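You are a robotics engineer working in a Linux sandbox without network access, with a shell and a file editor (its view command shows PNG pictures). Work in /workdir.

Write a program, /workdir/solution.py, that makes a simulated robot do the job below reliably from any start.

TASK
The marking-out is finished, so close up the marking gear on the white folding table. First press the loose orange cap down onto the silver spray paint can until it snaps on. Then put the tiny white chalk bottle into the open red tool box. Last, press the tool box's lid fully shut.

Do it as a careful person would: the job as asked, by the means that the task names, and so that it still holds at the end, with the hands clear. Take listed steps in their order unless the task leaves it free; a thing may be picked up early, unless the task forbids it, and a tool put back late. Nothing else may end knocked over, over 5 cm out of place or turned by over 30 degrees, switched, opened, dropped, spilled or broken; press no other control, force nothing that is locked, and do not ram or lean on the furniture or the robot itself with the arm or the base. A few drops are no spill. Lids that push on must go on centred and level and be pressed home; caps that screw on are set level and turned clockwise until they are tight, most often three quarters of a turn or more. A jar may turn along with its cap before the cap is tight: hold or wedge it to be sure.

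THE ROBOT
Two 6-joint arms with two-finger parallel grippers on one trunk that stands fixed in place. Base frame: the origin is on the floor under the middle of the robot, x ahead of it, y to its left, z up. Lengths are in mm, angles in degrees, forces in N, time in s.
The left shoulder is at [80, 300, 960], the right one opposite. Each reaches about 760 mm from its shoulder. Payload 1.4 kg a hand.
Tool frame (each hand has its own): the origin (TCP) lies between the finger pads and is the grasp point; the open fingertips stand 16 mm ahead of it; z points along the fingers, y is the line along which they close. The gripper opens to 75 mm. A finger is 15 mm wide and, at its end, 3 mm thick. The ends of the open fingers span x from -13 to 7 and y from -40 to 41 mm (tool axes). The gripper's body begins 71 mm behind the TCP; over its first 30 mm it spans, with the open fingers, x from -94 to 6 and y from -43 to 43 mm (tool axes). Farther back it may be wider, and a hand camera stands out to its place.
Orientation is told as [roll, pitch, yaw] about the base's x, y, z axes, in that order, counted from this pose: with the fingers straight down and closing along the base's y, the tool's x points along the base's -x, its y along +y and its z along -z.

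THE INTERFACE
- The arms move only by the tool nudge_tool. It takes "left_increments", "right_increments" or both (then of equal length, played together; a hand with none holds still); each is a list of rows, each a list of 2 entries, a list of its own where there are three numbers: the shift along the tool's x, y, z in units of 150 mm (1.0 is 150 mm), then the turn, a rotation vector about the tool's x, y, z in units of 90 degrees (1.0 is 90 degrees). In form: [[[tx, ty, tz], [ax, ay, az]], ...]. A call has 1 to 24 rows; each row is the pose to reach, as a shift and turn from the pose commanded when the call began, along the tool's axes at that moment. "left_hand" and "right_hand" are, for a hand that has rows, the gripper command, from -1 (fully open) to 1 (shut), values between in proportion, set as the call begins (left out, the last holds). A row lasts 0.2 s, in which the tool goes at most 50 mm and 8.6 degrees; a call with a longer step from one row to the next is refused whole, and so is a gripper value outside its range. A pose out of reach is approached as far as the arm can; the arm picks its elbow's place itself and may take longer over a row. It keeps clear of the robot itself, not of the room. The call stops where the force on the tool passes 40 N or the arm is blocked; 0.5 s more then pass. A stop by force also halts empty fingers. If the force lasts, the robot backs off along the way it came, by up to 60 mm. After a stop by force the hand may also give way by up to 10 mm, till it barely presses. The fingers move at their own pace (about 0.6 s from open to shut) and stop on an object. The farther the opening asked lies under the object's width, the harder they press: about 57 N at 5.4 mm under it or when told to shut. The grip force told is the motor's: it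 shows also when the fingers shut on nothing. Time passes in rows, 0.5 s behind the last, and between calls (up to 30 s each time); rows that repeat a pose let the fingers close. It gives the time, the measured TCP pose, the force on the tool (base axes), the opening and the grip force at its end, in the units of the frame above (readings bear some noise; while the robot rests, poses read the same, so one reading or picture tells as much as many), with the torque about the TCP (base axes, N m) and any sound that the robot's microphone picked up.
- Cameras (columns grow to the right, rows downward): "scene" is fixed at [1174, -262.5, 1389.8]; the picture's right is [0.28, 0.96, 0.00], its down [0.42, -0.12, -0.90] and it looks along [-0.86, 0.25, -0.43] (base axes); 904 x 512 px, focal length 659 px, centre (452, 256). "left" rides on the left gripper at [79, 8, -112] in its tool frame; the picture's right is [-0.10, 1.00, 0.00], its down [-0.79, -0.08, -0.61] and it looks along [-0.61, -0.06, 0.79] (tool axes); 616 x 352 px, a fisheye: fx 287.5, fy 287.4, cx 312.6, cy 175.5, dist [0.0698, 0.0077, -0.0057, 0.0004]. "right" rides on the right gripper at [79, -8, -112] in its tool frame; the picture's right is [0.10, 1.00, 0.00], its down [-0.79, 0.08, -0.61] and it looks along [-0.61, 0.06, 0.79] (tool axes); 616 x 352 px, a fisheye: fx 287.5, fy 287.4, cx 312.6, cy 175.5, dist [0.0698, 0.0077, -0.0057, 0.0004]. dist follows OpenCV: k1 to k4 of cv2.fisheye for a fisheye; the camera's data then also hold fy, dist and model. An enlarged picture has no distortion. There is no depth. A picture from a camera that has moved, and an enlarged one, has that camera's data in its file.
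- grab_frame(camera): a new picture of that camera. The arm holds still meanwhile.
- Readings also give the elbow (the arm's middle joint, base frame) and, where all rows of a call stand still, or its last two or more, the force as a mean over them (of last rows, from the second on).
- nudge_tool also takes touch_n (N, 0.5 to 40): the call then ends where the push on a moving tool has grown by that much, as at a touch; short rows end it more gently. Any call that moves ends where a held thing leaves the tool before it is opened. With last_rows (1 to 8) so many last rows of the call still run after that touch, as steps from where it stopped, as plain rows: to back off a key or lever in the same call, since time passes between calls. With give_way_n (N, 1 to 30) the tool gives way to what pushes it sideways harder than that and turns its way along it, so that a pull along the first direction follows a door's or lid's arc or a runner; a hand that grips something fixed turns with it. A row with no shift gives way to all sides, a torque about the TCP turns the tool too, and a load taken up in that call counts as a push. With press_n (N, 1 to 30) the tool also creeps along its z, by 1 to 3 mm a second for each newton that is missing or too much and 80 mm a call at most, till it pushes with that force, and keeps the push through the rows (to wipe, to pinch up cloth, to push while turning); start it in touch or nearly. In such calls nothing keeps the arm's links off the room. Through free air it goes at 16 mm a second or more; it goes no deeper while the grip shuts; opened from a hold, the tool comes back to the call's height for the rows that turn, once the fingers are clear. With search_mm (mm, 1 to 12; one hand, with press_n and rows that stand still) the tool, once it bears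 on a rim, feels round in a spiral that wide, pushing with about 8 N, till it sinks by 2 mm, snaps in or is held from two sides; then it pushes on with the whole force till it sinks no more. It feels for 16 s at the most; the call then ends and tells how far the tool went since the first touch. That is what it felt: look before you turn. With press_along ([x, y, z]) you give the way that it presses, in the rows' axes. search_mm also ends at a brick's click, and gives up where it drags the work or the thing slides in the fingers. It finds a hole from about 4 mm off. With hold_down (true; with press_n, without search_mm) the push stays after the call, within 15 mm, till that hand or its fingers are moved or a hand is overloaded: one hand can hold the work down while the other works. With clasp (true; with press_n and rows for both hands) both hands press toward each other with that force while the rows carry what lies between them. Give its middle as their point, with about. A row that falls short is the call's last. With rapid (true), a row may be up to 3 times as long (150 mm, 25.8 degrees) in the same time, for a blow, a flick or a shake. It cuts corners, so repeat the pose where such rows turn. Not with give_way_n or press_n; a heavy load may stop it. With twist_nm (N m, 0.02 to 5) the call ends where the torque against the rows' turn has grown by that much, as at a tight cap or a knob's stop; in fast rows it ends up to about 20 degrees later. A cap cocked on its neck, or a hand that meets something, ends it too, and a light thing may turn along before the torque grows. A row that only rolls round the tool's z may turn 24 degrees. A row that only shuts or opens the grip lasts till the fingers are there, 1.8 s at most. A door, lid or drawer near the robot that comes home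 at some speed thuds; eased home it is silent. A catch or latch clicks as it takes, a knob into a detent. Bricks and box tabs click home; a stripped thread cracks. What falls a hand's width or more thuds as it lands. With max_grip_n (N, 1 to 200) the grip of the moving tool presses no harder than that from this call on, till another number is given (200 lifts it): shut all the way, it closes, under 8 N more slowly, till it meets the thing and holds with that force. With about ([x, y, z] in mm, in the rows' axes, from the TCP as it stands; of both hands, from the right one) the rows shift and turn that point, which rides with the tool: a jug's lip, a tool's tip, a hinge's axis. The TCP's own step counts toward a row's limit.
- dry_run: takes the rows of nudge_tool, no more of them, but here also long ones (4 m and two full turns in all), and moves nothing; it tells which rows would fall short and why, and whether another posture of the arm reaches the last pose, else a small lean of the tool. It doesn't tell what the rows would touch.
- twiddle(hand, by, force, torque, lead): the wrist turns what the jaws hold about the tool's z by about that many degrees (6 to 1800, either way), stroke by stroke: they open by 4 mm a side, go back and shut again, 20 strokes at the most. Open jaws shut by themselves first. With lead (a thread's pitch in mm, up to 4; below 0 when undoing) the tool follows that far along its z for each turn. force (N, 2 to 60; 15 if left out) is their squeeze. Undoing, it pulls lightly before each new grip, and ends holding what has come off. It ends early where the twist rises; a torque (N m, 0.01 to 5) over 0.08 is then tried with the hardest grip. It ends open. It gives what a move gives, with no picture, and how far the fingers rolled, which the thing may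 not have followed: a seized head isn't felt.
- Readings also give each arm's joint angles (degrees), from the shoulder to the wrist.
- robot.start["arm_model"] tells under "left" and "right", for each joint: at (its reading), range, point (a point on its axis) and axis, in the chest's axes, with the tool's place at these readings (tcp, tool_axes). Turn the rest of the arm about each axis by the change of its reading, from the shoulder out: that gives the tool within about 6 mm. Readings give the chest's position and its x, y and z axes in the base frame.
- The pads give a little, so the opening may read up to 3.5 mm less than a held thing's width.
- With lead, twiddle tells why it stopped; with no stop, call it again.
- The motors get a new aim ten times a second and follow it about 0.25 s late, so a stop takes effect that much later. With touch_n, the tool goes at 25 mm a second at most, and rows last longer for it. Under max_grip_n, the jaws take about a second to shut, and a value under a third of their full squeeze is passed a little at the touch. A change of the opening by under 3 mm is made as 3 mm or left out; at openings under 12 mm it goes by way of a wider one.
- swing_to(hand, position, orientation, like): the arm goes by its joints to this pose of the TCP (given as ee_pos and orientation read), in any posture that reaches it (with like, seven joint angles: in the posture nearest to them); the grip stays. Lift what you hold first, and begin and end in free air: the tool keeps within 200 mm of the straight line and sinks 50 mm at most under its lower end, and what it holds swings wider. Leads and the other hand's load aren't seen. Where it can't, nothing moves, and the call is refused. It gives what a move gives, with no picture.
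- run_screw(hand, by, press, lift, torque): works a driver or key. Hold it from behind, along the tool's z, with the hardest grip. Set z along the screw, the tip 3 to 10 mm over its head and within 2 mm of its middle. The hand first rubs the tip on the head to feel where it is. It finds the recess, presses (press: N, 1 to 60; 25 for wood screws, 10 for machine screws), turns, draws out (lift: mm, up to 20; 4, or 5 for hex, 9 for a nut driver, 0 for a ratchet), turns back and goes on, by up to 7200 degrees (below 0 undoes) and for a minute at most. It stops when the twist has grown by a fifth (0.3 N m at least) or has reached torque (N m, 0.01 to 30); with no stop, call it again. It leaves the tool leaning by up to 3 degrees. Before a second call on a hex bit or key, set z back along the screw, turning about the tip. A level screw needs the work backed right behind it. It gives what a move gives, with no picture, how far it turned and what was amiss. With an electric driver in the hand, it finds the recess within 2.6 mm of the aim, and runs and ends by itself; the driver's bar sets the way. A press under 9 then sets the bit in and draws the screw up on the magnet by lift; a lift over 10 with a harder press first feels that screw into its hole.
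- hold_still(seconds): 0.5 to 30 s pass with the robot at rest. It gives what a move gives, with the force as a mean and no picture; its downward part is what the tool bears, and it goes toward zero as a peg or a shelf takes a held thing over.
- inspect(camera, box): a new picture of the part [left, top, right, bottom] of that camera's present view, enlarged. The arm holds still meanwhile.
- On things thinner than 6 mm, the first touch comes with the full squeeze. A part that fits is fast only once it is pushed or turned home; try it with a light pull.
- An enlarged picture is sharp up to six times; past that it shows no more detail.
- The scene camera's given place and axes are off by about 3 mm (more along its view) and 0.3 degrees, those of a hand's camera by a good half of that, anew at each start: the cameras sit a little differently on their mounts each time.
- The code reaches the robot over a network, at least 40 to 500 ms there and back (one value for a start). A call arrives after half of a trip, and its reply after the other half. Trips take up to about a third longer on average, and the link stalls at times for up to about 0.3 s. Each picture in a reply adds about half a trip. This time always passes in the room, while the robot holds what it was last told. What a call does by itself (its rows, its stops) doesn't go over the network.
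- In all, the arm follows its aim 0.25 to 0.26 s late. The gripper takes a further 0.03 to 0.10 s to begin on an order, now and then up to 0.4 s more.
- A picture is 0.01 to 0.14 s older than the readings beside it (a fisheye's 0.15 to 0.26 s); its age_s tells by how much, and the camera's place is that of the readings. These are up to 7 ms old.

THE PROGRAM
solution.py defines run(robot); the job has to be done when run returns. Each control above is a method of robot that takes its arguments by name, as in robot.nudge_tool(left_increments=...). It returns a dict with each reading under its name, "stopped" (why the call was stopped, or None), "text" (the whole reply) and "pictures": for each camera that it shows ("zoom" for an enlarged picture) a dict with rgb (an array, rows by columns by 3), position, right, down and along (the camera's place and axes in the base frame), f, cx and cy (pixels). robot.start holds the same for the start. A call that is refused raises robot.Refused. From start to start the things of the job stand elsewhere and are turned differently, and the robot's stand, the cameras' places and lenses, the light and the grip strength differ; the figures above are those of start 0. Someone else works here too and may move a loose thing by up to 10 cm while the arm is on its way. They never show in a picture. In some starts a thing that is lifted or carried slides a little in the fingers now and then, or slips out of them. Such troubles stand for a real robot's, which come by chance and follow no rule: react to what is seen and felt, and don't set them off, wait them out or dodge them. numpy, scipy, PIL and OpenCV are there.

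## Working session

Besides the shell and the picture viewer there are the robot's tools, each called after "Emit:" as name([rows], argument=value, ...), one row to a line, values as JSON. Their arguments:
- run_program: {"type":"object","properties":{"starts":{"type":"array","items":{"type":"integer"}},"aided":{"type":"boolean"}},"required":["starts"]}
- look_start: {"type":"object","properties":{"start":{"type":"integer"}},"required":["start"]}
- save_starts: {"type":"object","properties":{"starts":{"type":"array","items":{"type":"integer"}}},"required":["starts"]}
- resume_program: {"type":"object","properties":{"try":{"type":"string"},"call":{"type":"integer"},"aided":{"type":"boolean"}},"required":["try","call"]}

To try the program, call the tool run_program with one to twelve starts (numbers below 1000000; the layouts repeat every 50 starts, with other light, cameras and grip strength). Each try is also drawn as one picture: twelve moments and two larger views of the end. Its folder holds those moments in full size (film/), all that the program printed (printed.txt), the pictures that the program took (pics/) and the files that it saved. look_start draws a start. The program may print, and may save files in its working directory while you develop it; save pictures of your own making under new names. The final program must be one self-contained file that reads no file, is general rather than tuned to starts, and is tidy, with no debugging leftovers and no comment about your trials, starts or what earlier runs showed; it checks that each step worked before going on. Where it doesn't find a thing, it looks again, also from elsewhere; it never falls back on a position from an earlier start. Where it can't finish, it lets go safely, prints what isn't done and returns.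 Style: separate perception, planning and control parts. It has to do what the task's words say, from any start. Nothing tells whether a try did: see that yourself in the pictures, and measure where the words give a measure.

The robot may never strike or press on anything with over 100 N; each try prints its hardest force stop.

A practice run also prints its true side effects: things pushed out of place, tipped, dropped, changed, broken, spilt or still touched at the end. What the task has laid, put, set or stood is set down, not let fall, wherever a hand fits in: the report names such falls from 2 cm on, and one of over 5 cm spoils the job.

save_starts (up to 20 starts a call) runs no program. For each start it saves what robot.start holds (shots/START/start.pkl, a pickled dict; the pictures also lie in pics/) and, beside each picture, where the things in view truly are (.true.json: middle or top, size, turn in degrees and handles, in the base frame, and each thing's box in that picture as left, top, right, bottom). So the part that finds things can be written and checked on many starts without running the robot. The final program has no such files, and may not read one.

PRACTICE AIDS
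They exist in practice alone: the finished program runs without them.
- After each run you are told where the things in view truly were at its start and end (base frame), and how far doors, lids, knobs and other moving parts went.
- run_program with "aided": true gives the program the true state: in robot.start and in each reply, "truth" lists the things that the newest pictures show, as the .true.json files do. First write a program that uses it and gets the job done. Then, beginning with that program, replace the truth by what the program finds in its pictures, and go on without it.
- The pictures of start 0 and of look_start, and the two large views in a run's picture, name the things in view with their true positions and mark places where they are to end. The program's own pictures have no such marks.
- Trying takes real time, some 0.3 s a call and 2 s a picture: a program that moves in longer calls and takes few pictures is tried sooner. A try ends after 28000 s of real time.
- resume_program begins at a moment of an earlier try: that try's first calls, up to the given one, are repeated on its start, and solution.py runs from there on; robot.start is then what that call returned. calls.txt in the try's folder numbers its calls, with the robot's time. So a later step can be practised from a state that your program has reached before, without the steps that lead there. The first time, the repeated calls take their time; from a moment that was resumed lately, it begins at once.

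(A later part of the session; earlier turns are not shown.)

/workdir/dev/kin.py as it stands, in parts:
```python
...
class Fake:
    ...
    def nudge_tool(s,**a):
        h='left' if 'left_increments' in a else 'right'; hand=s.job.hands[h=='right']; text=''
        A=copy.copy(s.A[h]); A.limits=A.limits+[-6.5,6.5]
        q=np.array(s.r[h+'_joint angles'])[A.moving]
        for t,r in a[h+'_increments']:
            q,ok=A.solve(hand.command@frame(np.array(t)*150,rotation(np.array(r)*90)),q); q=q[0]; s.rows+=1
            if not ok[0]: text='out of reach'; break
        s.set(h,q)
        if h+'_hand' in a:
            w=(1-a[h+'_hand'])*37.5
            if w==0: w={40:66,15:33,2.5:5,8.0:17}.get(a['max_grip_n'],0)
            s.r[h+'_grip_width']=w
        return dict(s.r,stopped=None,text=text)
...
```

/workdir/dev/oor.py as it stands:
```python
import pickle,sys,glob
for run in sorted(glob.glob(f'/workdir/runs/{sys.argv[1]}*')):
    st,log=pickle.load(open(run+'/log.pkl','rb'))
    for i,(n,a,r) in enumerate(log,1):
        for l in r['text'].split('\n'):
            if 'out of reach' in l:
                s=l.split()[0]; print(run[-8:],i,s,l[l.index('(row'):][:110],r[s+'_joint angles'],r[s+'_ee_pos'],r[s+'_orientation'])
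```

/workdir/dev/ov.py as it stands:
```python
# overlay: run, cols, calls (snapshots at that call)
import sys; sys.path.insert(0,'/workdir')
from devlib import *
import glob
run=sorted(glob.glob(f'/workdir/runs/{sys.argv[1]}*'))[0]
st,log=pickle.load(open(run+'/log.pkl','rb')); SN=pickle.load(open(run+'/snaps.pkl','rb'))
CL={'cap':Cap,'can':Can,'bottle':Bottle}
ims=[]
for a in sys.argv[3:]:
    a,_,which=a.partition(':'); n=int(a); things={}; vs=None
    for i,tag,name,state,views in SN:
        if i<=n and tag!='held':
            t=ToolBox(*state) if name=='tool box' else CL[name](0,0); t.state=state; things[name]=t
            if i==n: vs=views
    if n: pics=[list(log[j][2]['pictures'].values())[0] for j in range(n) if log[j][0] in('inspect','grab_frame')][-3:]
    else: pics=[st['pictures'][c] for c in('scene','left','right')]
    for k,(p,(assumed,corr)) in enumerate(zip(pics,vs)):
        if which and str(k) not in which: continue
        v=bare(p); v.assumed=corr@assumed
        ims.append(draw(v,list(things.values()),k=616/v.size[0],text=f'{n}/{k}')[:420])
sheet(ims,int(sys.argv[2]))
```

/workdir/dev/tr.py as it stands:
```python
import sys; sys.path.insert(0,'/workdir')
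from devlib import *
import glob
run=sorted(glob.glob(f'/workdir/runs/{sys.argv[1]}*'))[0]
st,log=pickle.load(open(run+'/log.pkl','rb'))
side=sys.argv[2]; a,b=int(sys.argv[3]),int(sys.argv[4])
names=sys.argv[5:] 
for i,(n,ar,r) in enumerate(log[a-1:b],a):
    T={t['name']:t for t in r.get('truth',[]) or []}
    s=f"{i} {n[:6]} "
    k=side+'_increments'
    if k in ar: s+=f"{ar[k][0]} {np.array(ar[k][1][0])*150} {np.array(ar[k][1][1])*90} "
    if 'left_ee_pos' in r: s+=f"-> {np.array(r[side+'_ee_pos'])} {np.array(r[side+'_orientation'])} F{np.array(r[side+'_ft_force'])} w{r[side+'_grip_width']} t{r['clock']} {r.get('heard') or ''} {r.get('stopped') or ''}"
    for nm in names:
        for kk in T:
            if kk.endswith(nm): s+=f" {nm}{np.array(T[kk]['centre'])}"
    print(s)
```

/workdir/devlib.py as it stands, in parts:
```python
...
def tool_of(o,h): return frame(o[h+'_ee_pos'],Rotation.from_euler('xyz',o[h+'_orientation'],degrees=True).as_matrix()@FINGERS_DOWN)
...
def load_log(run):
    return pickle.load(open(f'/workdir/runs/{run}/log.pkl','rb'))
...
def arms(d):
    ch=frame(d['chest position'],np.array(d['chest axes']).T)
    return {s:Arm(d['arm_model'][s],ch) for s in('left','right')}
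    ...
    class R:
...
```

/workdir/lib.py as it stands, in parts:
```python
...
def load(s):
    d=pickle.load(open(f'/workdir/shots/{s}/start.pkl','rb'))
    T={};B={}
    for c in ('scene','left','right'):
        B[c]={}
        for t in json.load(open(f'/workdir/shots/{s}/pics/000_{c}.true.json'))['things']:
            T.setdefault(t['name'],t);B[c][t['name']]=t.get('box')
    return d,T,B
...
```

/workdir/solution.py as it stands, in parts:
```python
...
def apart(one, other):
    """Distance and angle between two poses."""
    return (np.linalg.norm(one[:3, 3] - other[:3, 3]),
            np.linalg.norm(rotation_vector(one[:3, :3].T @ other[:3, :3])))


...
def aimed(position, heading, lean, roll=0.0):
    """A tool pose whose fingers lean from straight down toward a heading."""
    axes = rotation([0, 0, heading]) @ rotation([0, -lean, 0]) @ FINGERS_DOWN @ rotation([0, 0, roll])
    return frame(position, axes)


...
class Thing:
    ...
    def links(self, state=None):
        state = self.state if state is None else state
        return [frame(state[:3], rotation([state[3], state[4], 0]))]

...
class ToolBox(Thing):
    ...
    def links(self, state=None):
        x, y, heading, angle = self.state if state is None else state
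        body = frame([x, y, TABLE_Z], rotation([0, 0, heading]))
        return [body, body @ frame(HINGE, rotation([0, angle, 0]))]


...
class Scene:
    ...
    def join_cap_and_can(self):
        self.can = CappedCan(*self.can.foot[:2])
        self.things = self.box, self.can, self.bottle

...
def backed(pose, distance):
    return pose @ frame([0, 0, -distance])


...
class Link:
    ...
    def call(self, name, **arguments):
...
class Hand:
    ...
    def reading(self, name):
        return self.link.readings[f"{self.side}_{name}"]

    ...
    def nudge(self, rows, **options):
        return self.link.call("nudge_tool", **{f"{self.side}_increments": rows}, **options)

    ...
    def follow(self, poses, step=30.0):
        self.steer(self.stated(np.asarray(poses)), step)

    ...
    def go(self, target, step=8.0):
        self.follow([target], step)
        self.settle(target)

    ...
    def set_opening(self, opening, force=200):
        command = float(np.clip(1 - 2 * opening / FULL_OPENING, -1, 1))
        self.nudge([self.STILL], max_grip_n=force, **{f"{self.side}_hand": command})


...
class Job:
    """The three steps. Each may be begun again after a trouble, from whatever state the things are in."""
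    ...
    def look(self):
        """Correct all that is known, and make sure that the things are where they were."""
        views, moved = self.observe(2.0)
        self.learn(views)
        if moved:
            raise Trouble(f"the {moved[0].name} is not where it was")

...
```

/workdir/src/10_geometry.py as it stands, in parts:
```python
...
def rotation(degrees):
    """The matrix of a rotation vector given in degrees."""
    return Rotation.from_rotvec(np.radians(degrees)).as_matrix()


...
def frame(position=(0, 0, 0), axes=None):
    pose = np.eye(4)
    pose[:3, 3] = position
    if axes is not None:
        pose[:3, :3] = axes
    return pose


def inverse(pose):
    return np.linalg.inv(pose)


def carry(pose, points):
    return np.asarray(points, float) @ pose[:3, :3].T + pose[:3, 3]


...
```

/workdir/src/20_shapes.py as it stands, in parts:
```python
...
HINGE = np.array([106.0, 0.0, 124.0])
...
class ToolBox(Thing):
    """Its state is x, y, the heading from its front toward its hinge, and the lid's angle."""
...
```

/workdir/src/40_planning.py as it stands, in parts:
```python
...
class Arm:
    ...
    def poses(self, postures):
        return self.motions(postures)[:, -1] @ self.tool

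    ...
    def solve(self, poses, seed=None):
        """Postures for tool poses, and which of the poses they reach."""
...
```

```bash
cd /workdir; cat > dev/s.sh <<'E'
#!/bin/sh
# s.sh RUN a b regex
awk -v a=$2 -v b=$3 '{n=substr($1,2)+0; if(n>=a&&n<=b) print}' /workdir/runs/$1/debug.txt | grep -E "${4:-.}" | sed 's/  */ /g; s/\[ /[/g' | cut -c1-${5:-190}
E
chmod +x dev/s.sh; dev/s.sh 022_start1 100 210 'plan|grip|lid|EVENT|check tool'; python dev/oor.py 022_start7 | cut -c1-300
```

```text
[100 71s] grip left_hand -0.47 55.1 0.0 [529.1, 192.2, 781.1]
[104 73s] check tool box [537.6 59.7 0.5 105. ] err [7.6 -0.3 0. ] 0.73(0.8) 0.62(0.3) 0.77(0.6) 0/0.0 2/0.3 0/0.1
[104 74s] plan right [-inf, 31.0] [686.6 -136.1 1018.5] z[0.96, -0.13, -0.26][560.4 -137.1 999.7] z[0.99, -0.13, -0.03][388.2 -134.8 870.1] z[0.85, -0.3, -0.42]
[107 74s] grip right_hand -0.07 40.0 0.1 [257.9, -323.9, 1058.7]
[112 77s] check tool box [538.5 57.9 0.5 105. ] err [8.5 -2.1 0. ] 0.79(0.9) 0.79(0.6) 0.80(0.2) 1/0.0 5/0.5 11/0.9
[118 77s] grip right_hand 1.0 8.8 29.1 [691.7, -134.4, 1014.7]
[120 77s] grip right_hand 0.33 25.0 0.0 [569.1, -134.5, 1003.8]
[126 79s] lid [522.7 78.6 -6.9 100.6]
[126 80s] check tool box [520.7 80.6 -7.7 100.6] err [11.7 -2.4 0. ] 0.59(0.7) 0.84(0.7) 0.74(0.5) 0/0.0 1/0.4 3/0.6
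[129 81s] lid [517.8 82.2 -9.1 104.4]
[129 83s] check tool box [517.7 82.5 -9.1 104.4] err [8.7 -0.5 0. ] 0.78(0.8) 0.81(0.7) 0.70(0.5) 0/0.0 1/0.6 2/0.5
[135 85s] lid [517.3 84.1 -9.1 104.4]
[135 87s] check tool box [517.5 84. -9.1 104.4] err [8.5 1. 0. ] 0.80(0.8) 0.90(0.1) 0.78(0.5) 0/0.0 2/0.5 5/0.4
[135 94s] plan left [34.3, 28.9] [632.1 -133.4 1018.5] z[0.98, -0.16, -0.09][507.4 -113.5 999.7] z[0.99, -0.16, -0.03][340.6 -84.1 868.5] z[0.84, -0.47, -0.26]
[138 95s] grip left_hand -0.07 40.0 0.0 [193.0, 130.4, 1011.1]
[143 96s] lid [517.7 84.1 -9.1 104. ]
[143 98s] check tool box [517.5 84.3 -9.1 104. ] err [8.5 1.3 0. ] 0.78(0.8) 0.83(0.2) 0.88(0.6) 0/0.0 11/2.2 1/0.3
[146 98s] grip left_hand 1.0 5.5 7.1 [633.4, -133.7, 1027.5]
[148 98s] grip left_hand 0.33 25.2 0.0 [506.4, -112.8, 1017.0]
[154 100s] lid [505.2 94.4 -13.3 88.6]
[154 102s] check tool box [506. 93.8 -13.5 88.6] err [9. -0.2 0. ] 0.65(0.7) 0.77(0.2) 0.68(0.7) 1/0.0 15/2.4 1/0.2
[157 103s] lid [505.3 93.5 -13.7 104.1]
[157 105s] check tool box [505.1 93.9 -13.7 104.1] err [8.1 -0.1 0. ] 0.76(0.8) 0.76(0.2) 0.76(0.7) 0/0.0 13/2.2 1/0.2
[163 107s] lid [503.9 94.4 -13.9 104.9]
[163 109s] check tool box [503.9 94.7 -13.9 104.9] err [6.9 0.7 0. ] 0.81(0.8) 0.79(0.2) 0.68(0.6) 0/0.0 3/0.8 3/0.6
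[163 110s] plan left [33.4, -inf] [694.4 250.5 1018.5] z[0.88, -0.22, -0.42][571.9 280.8 999.7] z[0.97, -0.24, -0.03][405.7 325.7 870.1] z[0.75, -0.51, -0.42]
[166 110s] grip left_hand -0.07 40.2 0.0 [192.9, 128.8, 1011.4]
[171 112s] lid [505. 94.1 -13.7 104.3]
[171 114s] check tool box [504.9 94. -13.7 104.3] err [7.9 0. 0. ] 0.80(0.6) 0.69(0.2) 0.83(0.7) 0/0.0 4/0.8 1/0.5
[177 114s] grip left_hand 1.0 5.9 7.0 [689.7, 250.2, 1024.6]
[179 114s] grip left_hand 0.33 24.4 0.1 [557.9, 281.9, 1009.7]
[181 114s] EVENT click None
[185 116s] lid [496.1 94.9 -12.1 -0.2]
[185 117s] check tool box [496.1 94.9 -12.1 -0.2] err [4.1 1.9 0. ] 0.80(0.5) 0.69(0.3) 0.87(1.0) 0/0.0 3/0.5 1/0.1
[185 118s] plan left [32.4, 32.3] [410. 52.3 938. ] z[0.38, -0.19, -0.91]
[186 118s] grip left_hand 1.0 0.0 43.1 [392.8, 323.0, 1011.9]
[191 119s] lid [496.3 95. -12.1 -0.2]
[191 120s] check tool box [496.2 94.7 -12. -0.2] err [4.2 1.7 0. ] 0.73(0.7) 0.86(0.4) 0.83(1.0) 0/0.0 2/0.5 0/0.0
[204 122s] lid [496.3 94.7 -12.1 -0.1]
[204 123s] check tool box [496.4 94.6 -12. -0.1] err [4.4 1.6 0. ] 0.75(0.7) 0.86(0.4) 0.85(1.0) 0/0.0 1/0.1 0/0.1
2_start7 91 right (row 2: the arm is stretched; short by 7.0 mm and 4.0 degrees) [26.5, 82.3, 0.0, 17.4, 47.0, 58.7, -38.5] [596.8, 37.9, 802.3] [-0.2, -44.4, 74.7]
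2_start7 110 right (row 2: the arm is stretched; short by 8.0 mm and 3.0 degrees) [26.1, 80.5, 0.0, 17.0, 46.7, 56.7, -37.6] [600.9, 41.6, 826.8] [-0.4, -47.4, 74.9]
```

```bash
cd /workdir; python - <<'E'
import sys; sys.path.insert(0,'/workdir')
from devlib import *
st,log=load_log('022_start1')
print([t for t in st['truth'] if 'lid' in t['name']][0])
for h,a,b in(('right',112,126),('left',143,154),('left',171,182)):
  for i in range(a,b):
    n,ar,r=log[i]; T={t['name']:t for t in r.get('truth',[]) or []}
    if 'left_ee_pos' in r:
        l=T.get('tool box lid',{}); bx=T.get('tool box',{})
        print(i+1,ar[h+'_increments'][0] if h+'_increments' in ar else '',np.array(r[h+'_ee_pos']),np.array(r[h+'_orientation']),np.array(r[h+'_ft_force']),r[h+'_grip_width'],r[h+'_finger_force'],bx.get('centre'),bx.get('yaw'),l.get('centre'),l.get('angle'))
  print()
E
```

```text
{'name': 'tool box lid', 'centre': [705.0, 60.0, 957.0], 'handles': [[697.0, 60.0, 1069.0]], 'moves': 'turns', 'axis': [0.0, 1.0, 0.0], 'pivot': [636.0, 60.0, 864.0], 'now': 105.0, 'shut_open': [0.0, 105.0]}
113 7 [ 690.3 -133.6 1024.5] [ -7.2 -74.2  -1.5] [-13.4  -4.6  -1.8] 40.0 0.1 [530.0, 60.0, 801.0] -90.0 [705.0, 60.0, 957.0] None
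114 1 [ 691.2 -133.4 1026.3] [ -6.2 -74.6  -2.4] [0.  1.7 0.9] 40.0 0.0 [530.0, 60.0, 801.0] -90.0 [705.0, 60.0, 957.0] None
115 1 [ 692.2 -136.2 1021.3] [ -4.2 -74.2  -4.4] [2.2 0.5 1.9] 40.0 0.0 [530.0, 60.0, 801.0] -90.0 [705.0, 60.0, 957.0] None
116 1 [ 691.6 -136.4 1017.2] [ -4.8 -73.9  -3.8] [-0.2  1.4  0.7] 40.0 0.0 [530.0, 60.0, 801.0] -90.0 [705.0, 60.0, 957.0] None
117 1 [ 691.3 -135.5 1016.8] [ -4.8 -73.9  -3.8] [0.9 1.2 1.7] 40.0 0.1 [530.0, 60.0, 801.0] -90.0 [705.0, 60.0, 957.0] None
118 1 [ 691.7 -134.4 1014.7] [ -7.9 -73.7   0.7] [-1.6 -1.1  1.7] 8.8 29.1 [530.0, 60.0, 802.0] -90.0 [705.0, 60.0, 957.0] None
119 23 [ 574.5 -126.6 1020.7] [ 132.2  -89.1 -138.2] [6.4 4.2 1.8] 5.1 4.9 [510.0, 83.0, 801.0] -99.0 [642.0, 61.0, 976.0] None
120 1 [ 569.1 -134.5 1003.8] [-32.  -87.3  24.3] [ 4.1  3.7 -0.9] 25.0 0.0 [509.0, 83.0, 801.0] -99.0 [682.0, 55.0, 957.0] None
121 24 [ 456.7 -142.2  916.1] [ -8.5 -71.9  -7.8] [ 0.1 -0.1  1.5] 25.0 0.1 [509.0, 83.0, 801.0] -99.0 [682.0, 55.0, 957.0] None
122 15 [ 396.5 -142.   868.8] [ -6.9 -64.9 -13.4] [ 2.8  2.2 -2.1] 25.0 0.2 [509.0, 83.0, 801.0] -99.0 [682.0, 55.0, 957.0] None
123 7 [ 396.6 -146.  1006.1] [-10.8 -64.2  -9.4] [-1.5 -0.8 -3.5] 25.0 0.1 [509.0, 83.0, 801.0] -99.0 [682.0, 55.0, 957.0] None

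144 6 [ 628.6 -135.8 1033.2] [-21.3 -86.3  11. ] [-8.3  8.2 -1.8] 40.0 0.1 [509.0, 83.0, 801.0] -99.0 [682.0, 55.0, 957.0] None
145 1 [ 632.2 -136.4 1027.8] [-16.6 -85.9   5.8] [ 3.6 -4.9  0.6] 40.0 0.1 [509.0, 83.0, 801.0] -99.0 [682.0, 55.0, 957.0] None
146 1 [ 633.4 -133.7 1027.5] [ -6.9 -86.2  -3.3] [-1.1  0.3  0.6] 5.5 7.1 [510.0, 83.0, 801.0] -99.0 [682.0, 54.0, 957.0] None
147 24 [ 509.4 -114.  1025.3] [-106.7  -86.4   96.8] [ 6.3 -6.1  1.3] 4.2 4.9 [497.0, 94.0, 801.0] -104.0 [613.0, 65.0, 979.0] None
148 1 [ 506.4 -112.8 1017. ] [-95.9 -87.5  85.8] [ 0.6 -0.3  0.8] 25.2 0.0 [497.0, 94.0, 801.0] -104.0 [663.0, 53.0, 959.0] None
149 24 [392.9 -96.5 921.4] [ -7.6 -79.3 -16.6] [ 1.8 -4.  -1.2] 25.2 0.0 [497.0, 94.0, 801.0] -104.0 [666.0, 52.0, 957.0] None
150 15 [333.1 -85.5 876.8] [ -6.4 -75.5 -24.2] [ 3.9 -3.  -2.5] 25.2 0.1 [497.0, 94.0, 801.0] -104.0 [666.0, 52.0, 957.0] None
151 7 [ 335.7  -88.4 1010.8] [ -5.6 -74.5 -24.7] [ 0.2  3.2 -3.8] 25.2 0.1 [497.0, 94.0, 801.0] -104.0 [666.0, 52.0, 957.0] None

172 6 [ 685.7  255.3 1028.9] [ -1.6 -66.7 -13.6] [1.6 0.9 0.1] 40.2 0.1 [497.0, 94.0, 801.0] -104.0 [666.0, 52.0, 957.0] None
173 1 [ 686.7  250.4 1022.6] [ -1.2 -66.2 -14. ] [-7.3  1.7 -1.7] 40.2 0.1 [497.0, 94.0, 801.0] -104.0 [666.0, 52.0, 957.0] None
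174 1 [ 690.   251.8 1025.5] [ -0.9 -66.9 -14.2] [-3.2 -0.5  1.2] 40.2 0.1 [497.0, 94.0, 801.0] -104.0 [666.0, 52.0, 957.0] None
175 1 [ 689.7  249.8 1025.1] [ -1.2 -66.8 -14.3] [-6.2  0.9 -1.2] 40.2 0.0 [497.0, 94.0, 801.0] -104.0 [666.0, 52.0, 957.0] None
176 1 [ 689.7  249.8 1024.9] [ -0.8 -66.7 -14.5] [-5.4  0.3 -1.2] 40.2 0.0 [497.0, 94.0, 801.0] -104.0 [666.0, 52.0, 957.0] None
177 1 [ 689.7  250.2 1024.6] [ -0.1 -66.7 -15.5] [-4.4  1.   0. ] 5.9 7.0 [497.0, 94.0, 801.0] -104.0 [666.0, 52.0, 957.0] None
178 24 [ 557.7  282.2 1009.9] [  96.2  -88.3 -110.8] [ 5.  -0.3  0.4] 5.6 3.1 [492.0, 93.0, 801.0] -103.0 [582.0, 73.0, 979.0] None
179 1 [ 557.9  281.9 1009.7] [  95.7  -88.2 -110.2] [-0.5  0.1  0.1] 24.4 0.1 [492.0, 93.0, 801.0] -103.0 [580.0, 73.0, 979.0] None
180 24 [441.  302.4 912.3] [ -4.8 -71.4 -23.8] [-1.7 -1.1 -0.3] 24.4 0.0 [492.0, 93.0, 801.0] -103.0 [510.0, 89.0, 940.0] None
181 15 [391.8 320.3 878.8] [  1.2 -66.7 -35.5] [ 2.3 -0.4 -0.9] 24.4 0.0 [492.0, 93.0, 801.0] -103.0 [491.0, 93.0, 907.0] None
182 7 [ 392.7  323.  1009.4] [ -1.  -66.2 -33. ] [ 0.3 -1.5 -2.1] 24.4 0.0 [492.0, 93.0, 801.0] -103.0 [491.0, 93.0, 907.0] None
```

View /workdir/runs/022_start1/film.png

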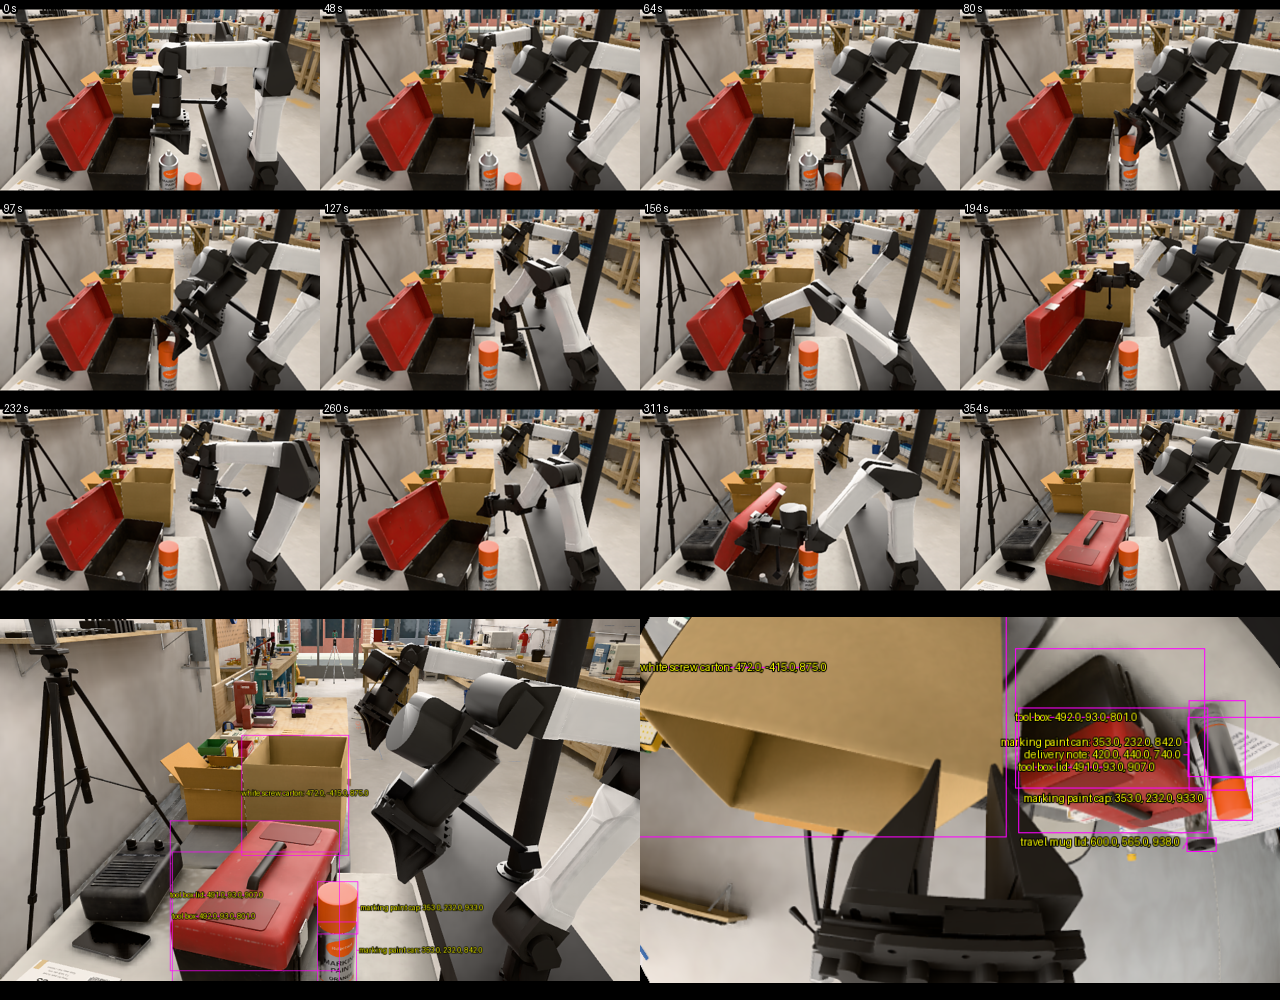

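```bash
cd /workdir; cat > dev/lidpull.py <<'E'
import sys; sys.path.insert(0,'/workdir')
from devlib import *
def lidang(T):
    b=T['tool box']; R=rotation([0,0,b['yaw']+90]); v=R.T@(np.array(T['tool box lid']['centre'])-b['centre'])+[0,0,61]-HINGE
    return np.degrees(np.arctan2(v[2],-v[0]))-21.6
for d in sorted(sum([glob.glob(f'/workdir/runs/{p}*') for p in sys.argv[1:]],[])):
    run=os.path.basename(d)
    try: st,log=load_log(run)
    except Exception: continue
    T={}; TT=[]
    for n,a,r in log:
        T=dict(T,**{t['name']:t for t in r.get('truth',[]) or []}); TT.append(T)
    for i,(n,a,r) in enumerate(log):
        if a.get('max_grip_n') in(2.5,8.0):
            h='left' if 'left_hand' in a else 'right'; j=next((k for k in range(i+1,len(log)) if h+'_hand' in log[k][1]),i+1)
            b0,b1=TT[i-1]['tool box'],TT[j-1]['tool box']; B=ToolBox(*b0['centre'][:2],b0['yaw']+90).pose
            def rel(k):
                p=carry(inverse(B),log[k][2][h+'_ee_pos'])-HINGE; return f"r{np.hypot(p[0],p[2]):.0f} a{np.degrees(np.arctan2(p[2],-p[0])):.0f} y{p[1]:.0f}"
            print(run,i+1,h[0],f"w{r[h+'_grip_width']}/{r[h+'_finger_force']}->{log[j-1][2][h+'_grip_width']}/{log[j-1][2][h+'_finger_force']}",rel(i-1),'|',rel(i),'|',rel(j-1),'|',rel(j),f"lid {lidang(TT[j-1]):.0f} {lidang(TT[j]):.0f}",'box',np.array(b1['centre'])-b0['centre'],b1['yaw']-b0['yaw'])
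E
python dev/lidpull.py 017 018 019 02 | sed 's/  */ /g'
```

```text
017_start3 125 r w5.4/4.9->5.4/5.0 r155 a106 y-198 | r154 a106 y-197 | r154 a60 y-196 | r154 a60 y-197 lid 61 60 box [-1. 0. 0.] 0.0
018_start0 115 r w5.2/56.5->5.6/5.4 r166 a104 y-198 | r164 a104 y-198 | r170 a61 y-196 | r170 a61 y-196 lid 62 61 box [-2. 0. 0.] -1.0
018_start4 106 r w5.2/6.6->5.4/5.7 r168 a103 y-201 | r166 a104 y-198 | r173 a60 y-195 | r173 a60 y-195 lid 61 60 box [-2. 0. 0.] -1.0
019_start5 137 r w5.5/7.5->5.5/6.3 r179 a104 y-194 | r180 a104 y-194 | r190 a64 y-195 | r190 a64 y-196 lid 67 67 box [-4. 1. 0.] -1.0
019_start6 123 r w5.4/6.1->5.4/5.8 r161 a110 y-194 | r160 a111 y-193 | r155 a65 y-195 | r155 a65 y-194 lid 65 63 box [-4. 1. 0.] -1.0
021_start10 119 r w5.2/7.5->5.2/5.9 r172 a103 y-199 | r170 a103 y-198 | r176 a59 y-198 | r176 a59 y-197 lid 59 58 box [0. 0. 0.] 0.0
021_start8 127 l w9.0/5.5->6.8/36.0 r167 a107 y196 | r170 a106 y198 | r173 a64 y194 | r171 a63 y194 lid 66 64 box [-3. -3. 0.] 1.0
022_start1 118 r w8.8/29.1->5.1/4.9 r162 a110 y-196 | r161 a110 y-194 | r168 a69 y-187 | r155 a64 y-194 lid 82 105 box [-20. 23. 0.] -9.0
022_start1 146 l w5.5/7.1->4.2/4.9 r171 a107 y-197 | r171 a107 y-195 | r178 a65 y-195 | r172 a63 y-194 lid 75 103 box [-12. 11. 0.] -5.0
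022_start1 177 l w5.9/7.0->5.6/3.1 r167 a105 y198 | r166 a105 y198 | r173 a58 y197 | r173 a58 y197 lid 62 61 box [-5. -1. 0.] 1.0
022_start11 116 l w5.1/7.3->5.1/5.6 r177 a101 y198 | r177 a101 y197 | r191 a60 y195 | r188 a59 y196 lid 62 60 box [-3. 0. 0.] 1.0
022_start12 111 r w5.0/7.0->5.0/5.3 r151 a106 y-198 | r151 a107 y-199 | r150 a59 y-197 | r149 a59 y-199 lid 61 59 box [-2. 0. 0.] -1.0
022_start22 150 r w5.2/6.4->5.2/4.5 r179 a102 y-199 | r178 a102 y-197 | r189 a60 y-196 | r185 a59 y-197 lid 62 60 box [-1. 0. 0.] 0.0
022_start25 113 r w5.3/5.3->5.5/3.4 r171 a104 y-201 | r171 a104 y-199 | r173 a60 y-200 | r171 a59 y-200 lid 60 59 box [0. 0. 0.] 0.0
022_start7 158 r w5.4/5.5->5.1/4.4 r153 a107 y-196 | r153 a107 y-196 | r155 a61 y-196 | r150 a59 y-195 lid 64 60 box [-4. 2. 0.] -1.0
```

```bash
cd /workdir; head -30 dev/x5.py; sed -n 108,116p runs/022_start1/calls.txt | cut -c1-120
```

```text
import sys;sys.path.insert(0,'/workdir')
from devlib import *
ims=[]
for s in (3,4,13,15,9,27):
    d,T=load_start(s);v=View(d['pictures']['scene']);b=T['tool box'];k=2
    im=draw(v,[b],k,text='');m=cv2.resize(v.shade(looks_red),None,fx=k,fy=k)>.5;e=cv2.morphologyEx(m.astype(np.uint8),cv2.MORPH_GRADIENT,np.ones((2,2)))>0;im[e]=(0,255,255)
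    c=np.clip(v.pixels(b.foot[None]+[0,0,150])[0]*k,[270,240],v.size*k-[270,240]).astype(int)
    ims.append(im[c[1]-240:c[1]+240,c[0]-270:c[0]+270]);print(s,v.eye,evidence(v,b),colouring(v,b))
sheet(ims,3)
108 177.1 s nudge_tool
109 177.9 s nudge_tool
110 178.0 s inspect
111 178.1 s grab_frame
112 178.3 s grab_frame
113 182.8 s nudge_tool
114 183.5 s nudge_tool
115 184.3 s nudge_tool
116 185.1 s nudge_tool
```

```bash
cd /workdir; cat > dev/res.py <<'E'
def resumed(robot,run,n):
    import pickle
    d='/workdir/runs/'+run; st,log=pickle.load(open(d+'/log.pkl','rb')); SN=pickle.load(open(d+'/snaps.pkl','rb')); CAL=pickle.load(open(d+'/cal.pkl','rb'))
    class R:
        start=st; Refused=robot.Refused
        def __getattr__(s,k): return getattr(robot,k)
    job=Job(R()); sc=job.scene
    for _,_,r in [(0,0,st)]+log[:n]:
        for t in r.get('truth',[]) or []: TRUTH[t['name']]=t
        job.link.sounds+=str(r.get('heard') or '')
    for i,tag,name,state,views in SN:
        if i<=n and tag!='held':
            t=[t for t in sc.things if t.name==name][0]; t.state=state.copy(); sc.lost.discard(t)
    k=max(i for i in CAL if i<=n and len(CAL[i][0])==3)
    for c,e in zip([job.fixed]+[h.calibration for h in job.hands],CAL[k][0]): c.errors=e; c.doubt=c.drift*4
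    if 'CappedCan' in CAL[k][1]: sc.join_cap_and_can()
    job.link.call('hold_still',seconds=0.5)
    for h in job.hands:
        h.command=h.stated_pose
        h.nudge([h.STILL])
    return job
def lidang(T):
    b=T['tool box']; R=rotation([0,0,b['yaw']+90]); v=R.T@(np.array(T['tool box lid']['centre'])-b['centre'])+[0,0,61]-HINGE
    return np.degrees(np.arctan2(v[2],-v[0]))-21.6
def _run(robot):
    experiment(resumed(robot,*RESUME))
E
cat > dev/mkres.sh <<'E'
#!/bin/sh
cd /workdir && (cat src/[1-6]*.py dev/dbg.py dev/res.py; echo "RESUME=('$1',$2)"; cat $3) > solution.py && python -m py_compile solution.py
E
chmod +x dev/mkres.sh
cat > dev/e_lid.py <<'E'
def experiment(job):
    h=job.hands[1]; box=job.scene.box
    for force,first,rot,r in [(2.5,75,5,160),(2.5,60,32,160),(15,60,32,160),(30,60,32,160),(2.5,75,5,188),(2.5,60,32,188),(15,60,32,188),(30,60,25,188),(2.5,75,5,160)]:
        try:
            job.look()
        except Trouble as t: pass
        angs=np.linspace(105,80,4)
        def track(): return [aimed(carry(ToolBox(*box.state[:3],a).links()[1],[-r,-197,0]),box.state[2],first+rot*(105-a)/25) for a in angs]
        T=track(); h.go(backed(T[0],35),15); h.go(T[0]); h.set_opening(0,force); w=(h.opening,h.reading('finger_force'))
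        b0=dict(TRUTH['tool box']); h.follow(T[1:],6.0); b1=dict(TRUTH['tool box']); a=lidang(TRUTH)
        print(force,first,rot,r,w,h.reading('finger_force'),'slide',np.array(b1['centre'])-b0['centre'],b1['yaw']-b0['yaw'],f'lid {a:.0f}',apart(h.pose,T[-1])[0].round())
        h.follow(T[-2::-1],8.0); h.set_opening(40); h.follow([backed(T[0],50)],12)
E
dev/mkres.sh 022_start1 112 dev/e_lid.py
```

```text
(no output)
```

Emit:
resume_program(try="022_start1", call=112, aided=true)

```text
start 1: the program crashed; ended at 267 s after 66 calls; force stops 0; side effects: none; picture: runs/023_start1/film.png
truly, at the start (base frame, mm): marking paint can middle [352.0, 231.0, 842.0], turned -159.0 degrees; chalk bottle middle [193.0, 17.0, 777.0], turned -71.0 degrees; tool box middle [530.0, 60.0, 801.0], turned -90.0 degrees; tool box lid middle [705.0, 60.0, 957.0], turned to 105.0 degrees (shut 0.0, open 105.0); marking paint cap middle [260.0, 200.0, 768.0], turned 0.0 degrees; white screw carton middle [472.0, -415.0, 875.0], turned -4.0 degrees; delivery note middle [420.0, 440.0, 740.0], its own corners [[346.0, 281.0, 740.0], [552.0, 325.0, 740.0], [494.0, 599.0, 740.0], [288.0, 555.0, 740.0]], 100% lying open; ceiling clip box middle [364.0, -706.0, 752.0], turned 10.0 degrees; power load box middle [485.0, -665.0, 802.0], turned 8.0 degrees; travel mug lid middle [600.0, 565.0, 938.0], turned 0.0 degrees; drive pin box middle [475.0, -675.0, 760.0], turned 52.0 degrees; travel mug middle [600.0, 565.0, 833.0], turned 0.0 degrees
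truly, at the end (base frame, mm): marking paint can middle [353.0, 232.0, 842.0], turned -159.0 degrees; chalk bottle middle [530.0, 195.0, 781.0], turned -178.0 degrees; tool box middle [526.0, 65.0, 801.0], turned -92.0 degrees; tool box lid middle [701.0, 61.0, 957.0], turned to 105.0 degrees (shut 0.0, open 105.0); marking paint cap middle [353.0, 232.0, 933.0], turned -43.0 degrees; orange carton back flap middle [744.0, -390.0, 918.0], turned to 118.0 degrees (shut 0.0, open 200.0); site radio middle [850.0, -47.0, 782.0], turned 0.0 degrees; delivery note middle [420.0, 440.0, 740.0], its own corners [[346.0, 281.0, 740.0], [552.0, 325.0, 740.0], [494.0, 599.0, 740.0], [288.0, 555.0, 740.0]], 100% lying open; white screw carton middle [472.0, -415.0, 875.0], turned -4.0 degrees; work glove middle [715.0, -507.0, 890.0]; work glove middle [691.0, -514.0, 849.0]; mobile phone middle [830.0, 130.0, 744.0], turned 75.0 degrees; travel mug lid middle [600.0, 565.0, 938.0], turned 0.0 degrees
truly, parts that move: tool box lid turns from 0 (shut) to 105 (open) degrees: 105 at the start, 82.1 to 105 on the way, 105 at the end; orange carton back flap turns from 0 (shut) to 200 (open) degrees: 118 at the start, 118 to 118 on the way, 118 at the end
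2.5 75 5 160 (5.3, 6.4) 6.5 slide [-4.  2. -1.] -1.0 lid 87 10.0
2.5 60 32 160 (6.1, 5.9) 6.3 slide [ 0.  0. -1.] 0.0 lid 82 3.0
15 60 32 160 (7.5, 16.9) 17.5 slide [-2.  1. -1.] -1.0 lid 83 5.0
30 60 32 160 (5.9, 31.8) 28.5 slide [ 0.  0. -1.] 0.0 lid 82 4.0
Traceback (most recent call last):
  File "solution.py", line 1934, in run
    try: _run(robot)
         ~~~~^^^^^^^
  File "solution.py", line 1961, in _run
    experiment(resumed(robot,*RESUME))
    ~~~~~~~~~~^^^^^^^^^^^^^^^^^^^^^^^^
  File "solution.py", line 1971, in experiment
    T=track(); h.go(backed(T[0],35),15); h.go(T[0]); h.set_opening(0,force); w=(h.opening,h.reading('finger_force'))
               ~~~~^^^^^^^^^^^^^^^^^^^^
  File "solution.py", line 1482, in go
    self.settle(target)
    ~~~~~~~~~~~^^^^^^^^
  File "solution.py", line 1477, in settle
    raise self.trouble("is held up by something")
<run_path>.Trouble: the right hand is held up by something
```

```bash
cd /workdir; python dev/tr.py 023_start1 right 58 66 | sed 's/  */ /g'; dev/s.sh 022_start22 60 150 'plan|grip|EVENT|joint|found' ; python - <<'E'
import sys; sys.path.insert(0,'/workdir')
from devlib import *
for r in('023_start1',):
    st,log=load_log(r); print(log[-1][2]['right_joint angles'])
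E
```

```text
58 nudge_ 9 [-1.6 1.2 66.8] [-0.1 31.8 -0.5] -> [ 681.7 -137.1 1011.2] [ -2.1 -58.4 0.3] F[-11.1 -6.2 -4.2] w4.8 t259.2 
59 nudge_ 1 [0 0 0] [0 0 0] -> [ 680.9 -138.6 1010.6] [ -2.1 -58. 0.4] F[-0.1 -0.1 -0.4] w39.6 t260.7 
60 nudge_ 5 [ 3.1 -2. -50.2] [ 0. -0. -0.] -> [ 638.6 -133.7 1024.4] [ -2.4 -57.4 0.9] F[12.1 3.8 3.1] w39.6 t262.3 
61 inspec 
62 grab_f 
63 grab_f 
64 nudge_ 3 [-16.1 1.9 8.4] [ 0.3 -14.9 0.4] -> [ 655.8 -132.5 1033.7] [ -3.6 -72.4 1.9] F[8.6 3. 1.9] w39.6 t265.2 
65 nudge_ 1 [-13.6 -0. -5. ] [-0. -1. 0.] -> [ 654.5 -132.8 1042.2] [ -3.9 -72.9 2.3] F[-1.9 -0.8 -3.1] w39.6 t265.9 
66 nudge_ 2 [22.6 -0.1 7.3] [-0. 1.7 -0.1] -> [ 654.6 -132.4 1042. ] [ -3.9 -73.1 2. ] F[1.5 0.3 1.8] w39.6 t266.9 
[75 55s] plan left [12.9, 6.9] 50 [391.1 -12. 782. ] z[0.77, 0.0, -0.64]
[78 55s] grip left_hand -0.47 55.0 0.0 [202.0, 217.4, 1006.6]
[92 60s] grip left_hand 1.0 33.0 11.3 [388.1, -23.5, 781.3]
[96 63s] joint bottle [387.8 -6. 754.3 1.2 -1.1] err [-0.9 11.2 -0.2] 0.45(0.7) 0.37(0.8) 0.44(0.5)
[102 68s] joint bottle [531.5 -90.8 762.5 2.1 0.8] err [1.1 12.8 2. ] 0.03(0.8) 0.38(0.9) 0.25(0.6)
[110 69s] joint bottle [533.3 -90.7 756.5 -2.5 0.2] err [2.4 14.9 5. ] 0.03(0.7) 0.38(0.8) 0.06(0.4)
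[116 71s] joint bottle [534.2 -90.5 750.6 0.2 0.1] err [-0.7 11.4 3.1] 0.00(0.6) 0.41(0.8) 0.27(0.4)
[118 72s] grip left_hand -0.47 55.0 0.0 [537.4, -105.3, 788.8]
[122 83s] found bottle [536.9 -86.7 745. 0. 0. ] err [0.9 14.3 1.5] 0.01(0.5) 0.62(0.9) 0.59(0.5)
[122 85s] plan right [25.9, 32.3] [681.3 -219.6 1018.5] z[0.91, -0.0, -0.42][555.1 -219.2 999.7] z[1.0, -0.0, -0.03][380.5 -214.1 872.2] z[0.77, -0.28, -0.57]
[125 85s] grip right_hand -0.07 40.0 0.0 [259.3, -326.6, 1076.8]
[130 92s] found bottle [429.3 -120.6 745. 0. 0. ] err [-106.7 -19.6 1.5] 0.39(0.4) 0.33(0.4) 0.00(0.0)
[139 100s] plan right [24.6, 32.3] [679.4 -224.5 1018.5] z[0.91, -0.0, -0.42][553.2 -223.9 999.7] z[1.0, -0.0, -0.03][378.7 -218.6 872.2] z[0.77, -0.28, -0.57]
[142 100s] grip right_hand -0.07 40.0 0.0 [274.5, -141.7, 1013.0]
[150 103s] grip right_hand 1.0 5.2 6.4 [672.5, -236.9, 1038.2]
[21.2, 32.0, 0.0, 78.2, -1.9, 112.2, 5.9]
```

```bash
cd /workdir; python dev/ov.py 022_start22 3 122 130; cat > dev/dev_off.py <<'E'
import sys; sys.path.insert(0,'/workdir')
from devlib import *
out=[]
for d in sorted(sum([glob.glob(f'/workdir/runs/{p}*') for p in sys.argv[1:]],[])):
    run=os.path.basename(d); st,log=load_log(run); A=arms(st); cmd={h:tool_of(st,h) for h in A}; worst=[]
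    for i,(n,a,r) in enumerate(log,1):
        for h in A:
            if h+'_increments' in a:
                t,w=a[h+'_increments'][1]; cmd[h]=cmd[h]@frame(np.array(t)*150,rotation(np.array(w)*90))
                if r['stopped'] or 'out of reach' in r['text']: cmd[h]=tool_of(r,h); continue
                q=np.array(r[h+'_joint angles'])[A[h].moving]; A[h].limits=A[h].limits*0+[-400,400]; A[h].limits[2,0]=5
                dq=A[h].solve(cmd[h]@inverse(tool_of(r,h))@A[h].poses(q)[0],q)[0][0]-q
                mm=apart(cmd[h],tool_of(r,h))[0]
                if mm>17 and mm<45: worst.append(f"{i}{h[0]}:{mm:.0f}{dq.round().astype(int)}".replace(' ',',').replace(',,',',').replace('[,','['))
    print(run,*worst[:14])
E
python dev/dev_off.py 022_start22 022_start25 022_start7
```

```text
022_start22 43l:20[0,1,1,-1,3,0] 44l:32[0,2,2,0,5,0] 45l:43[0,2,2,0,7,1] 65r:24[0,2,0,3,0,0] 97l:20[0,-1,-1,0,0,0] 99l:17[0,-2,0,-1,0,0] 106l:17[0,-1,-1,0,0,0] 107l:21[0,-1,-1,0,0,0] 153r:17[0,-1,0,-3,1,0] 169r:25[0,2,1,1,0,0] 170r:37[0,3,1,2,0,0]
022_start25 47l:37[0,2,1,3,0,0] 86r:19[0,-1,0,-1,-1,0] 116r:22[0,-1,0,-2,0,0] 131r:24[0,2,1,1,0,0] 132r:37[0,3,1,3,0,0]
022_start7 50r:24[0,2,0,2,0,0] 51r:39[0,3,1,3,0,0] 114r:23[0,-2,0,-1,0,0] 178r:26[0,2,1,1,0,0] 179r:40[0,3,2,2,0,0]
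```

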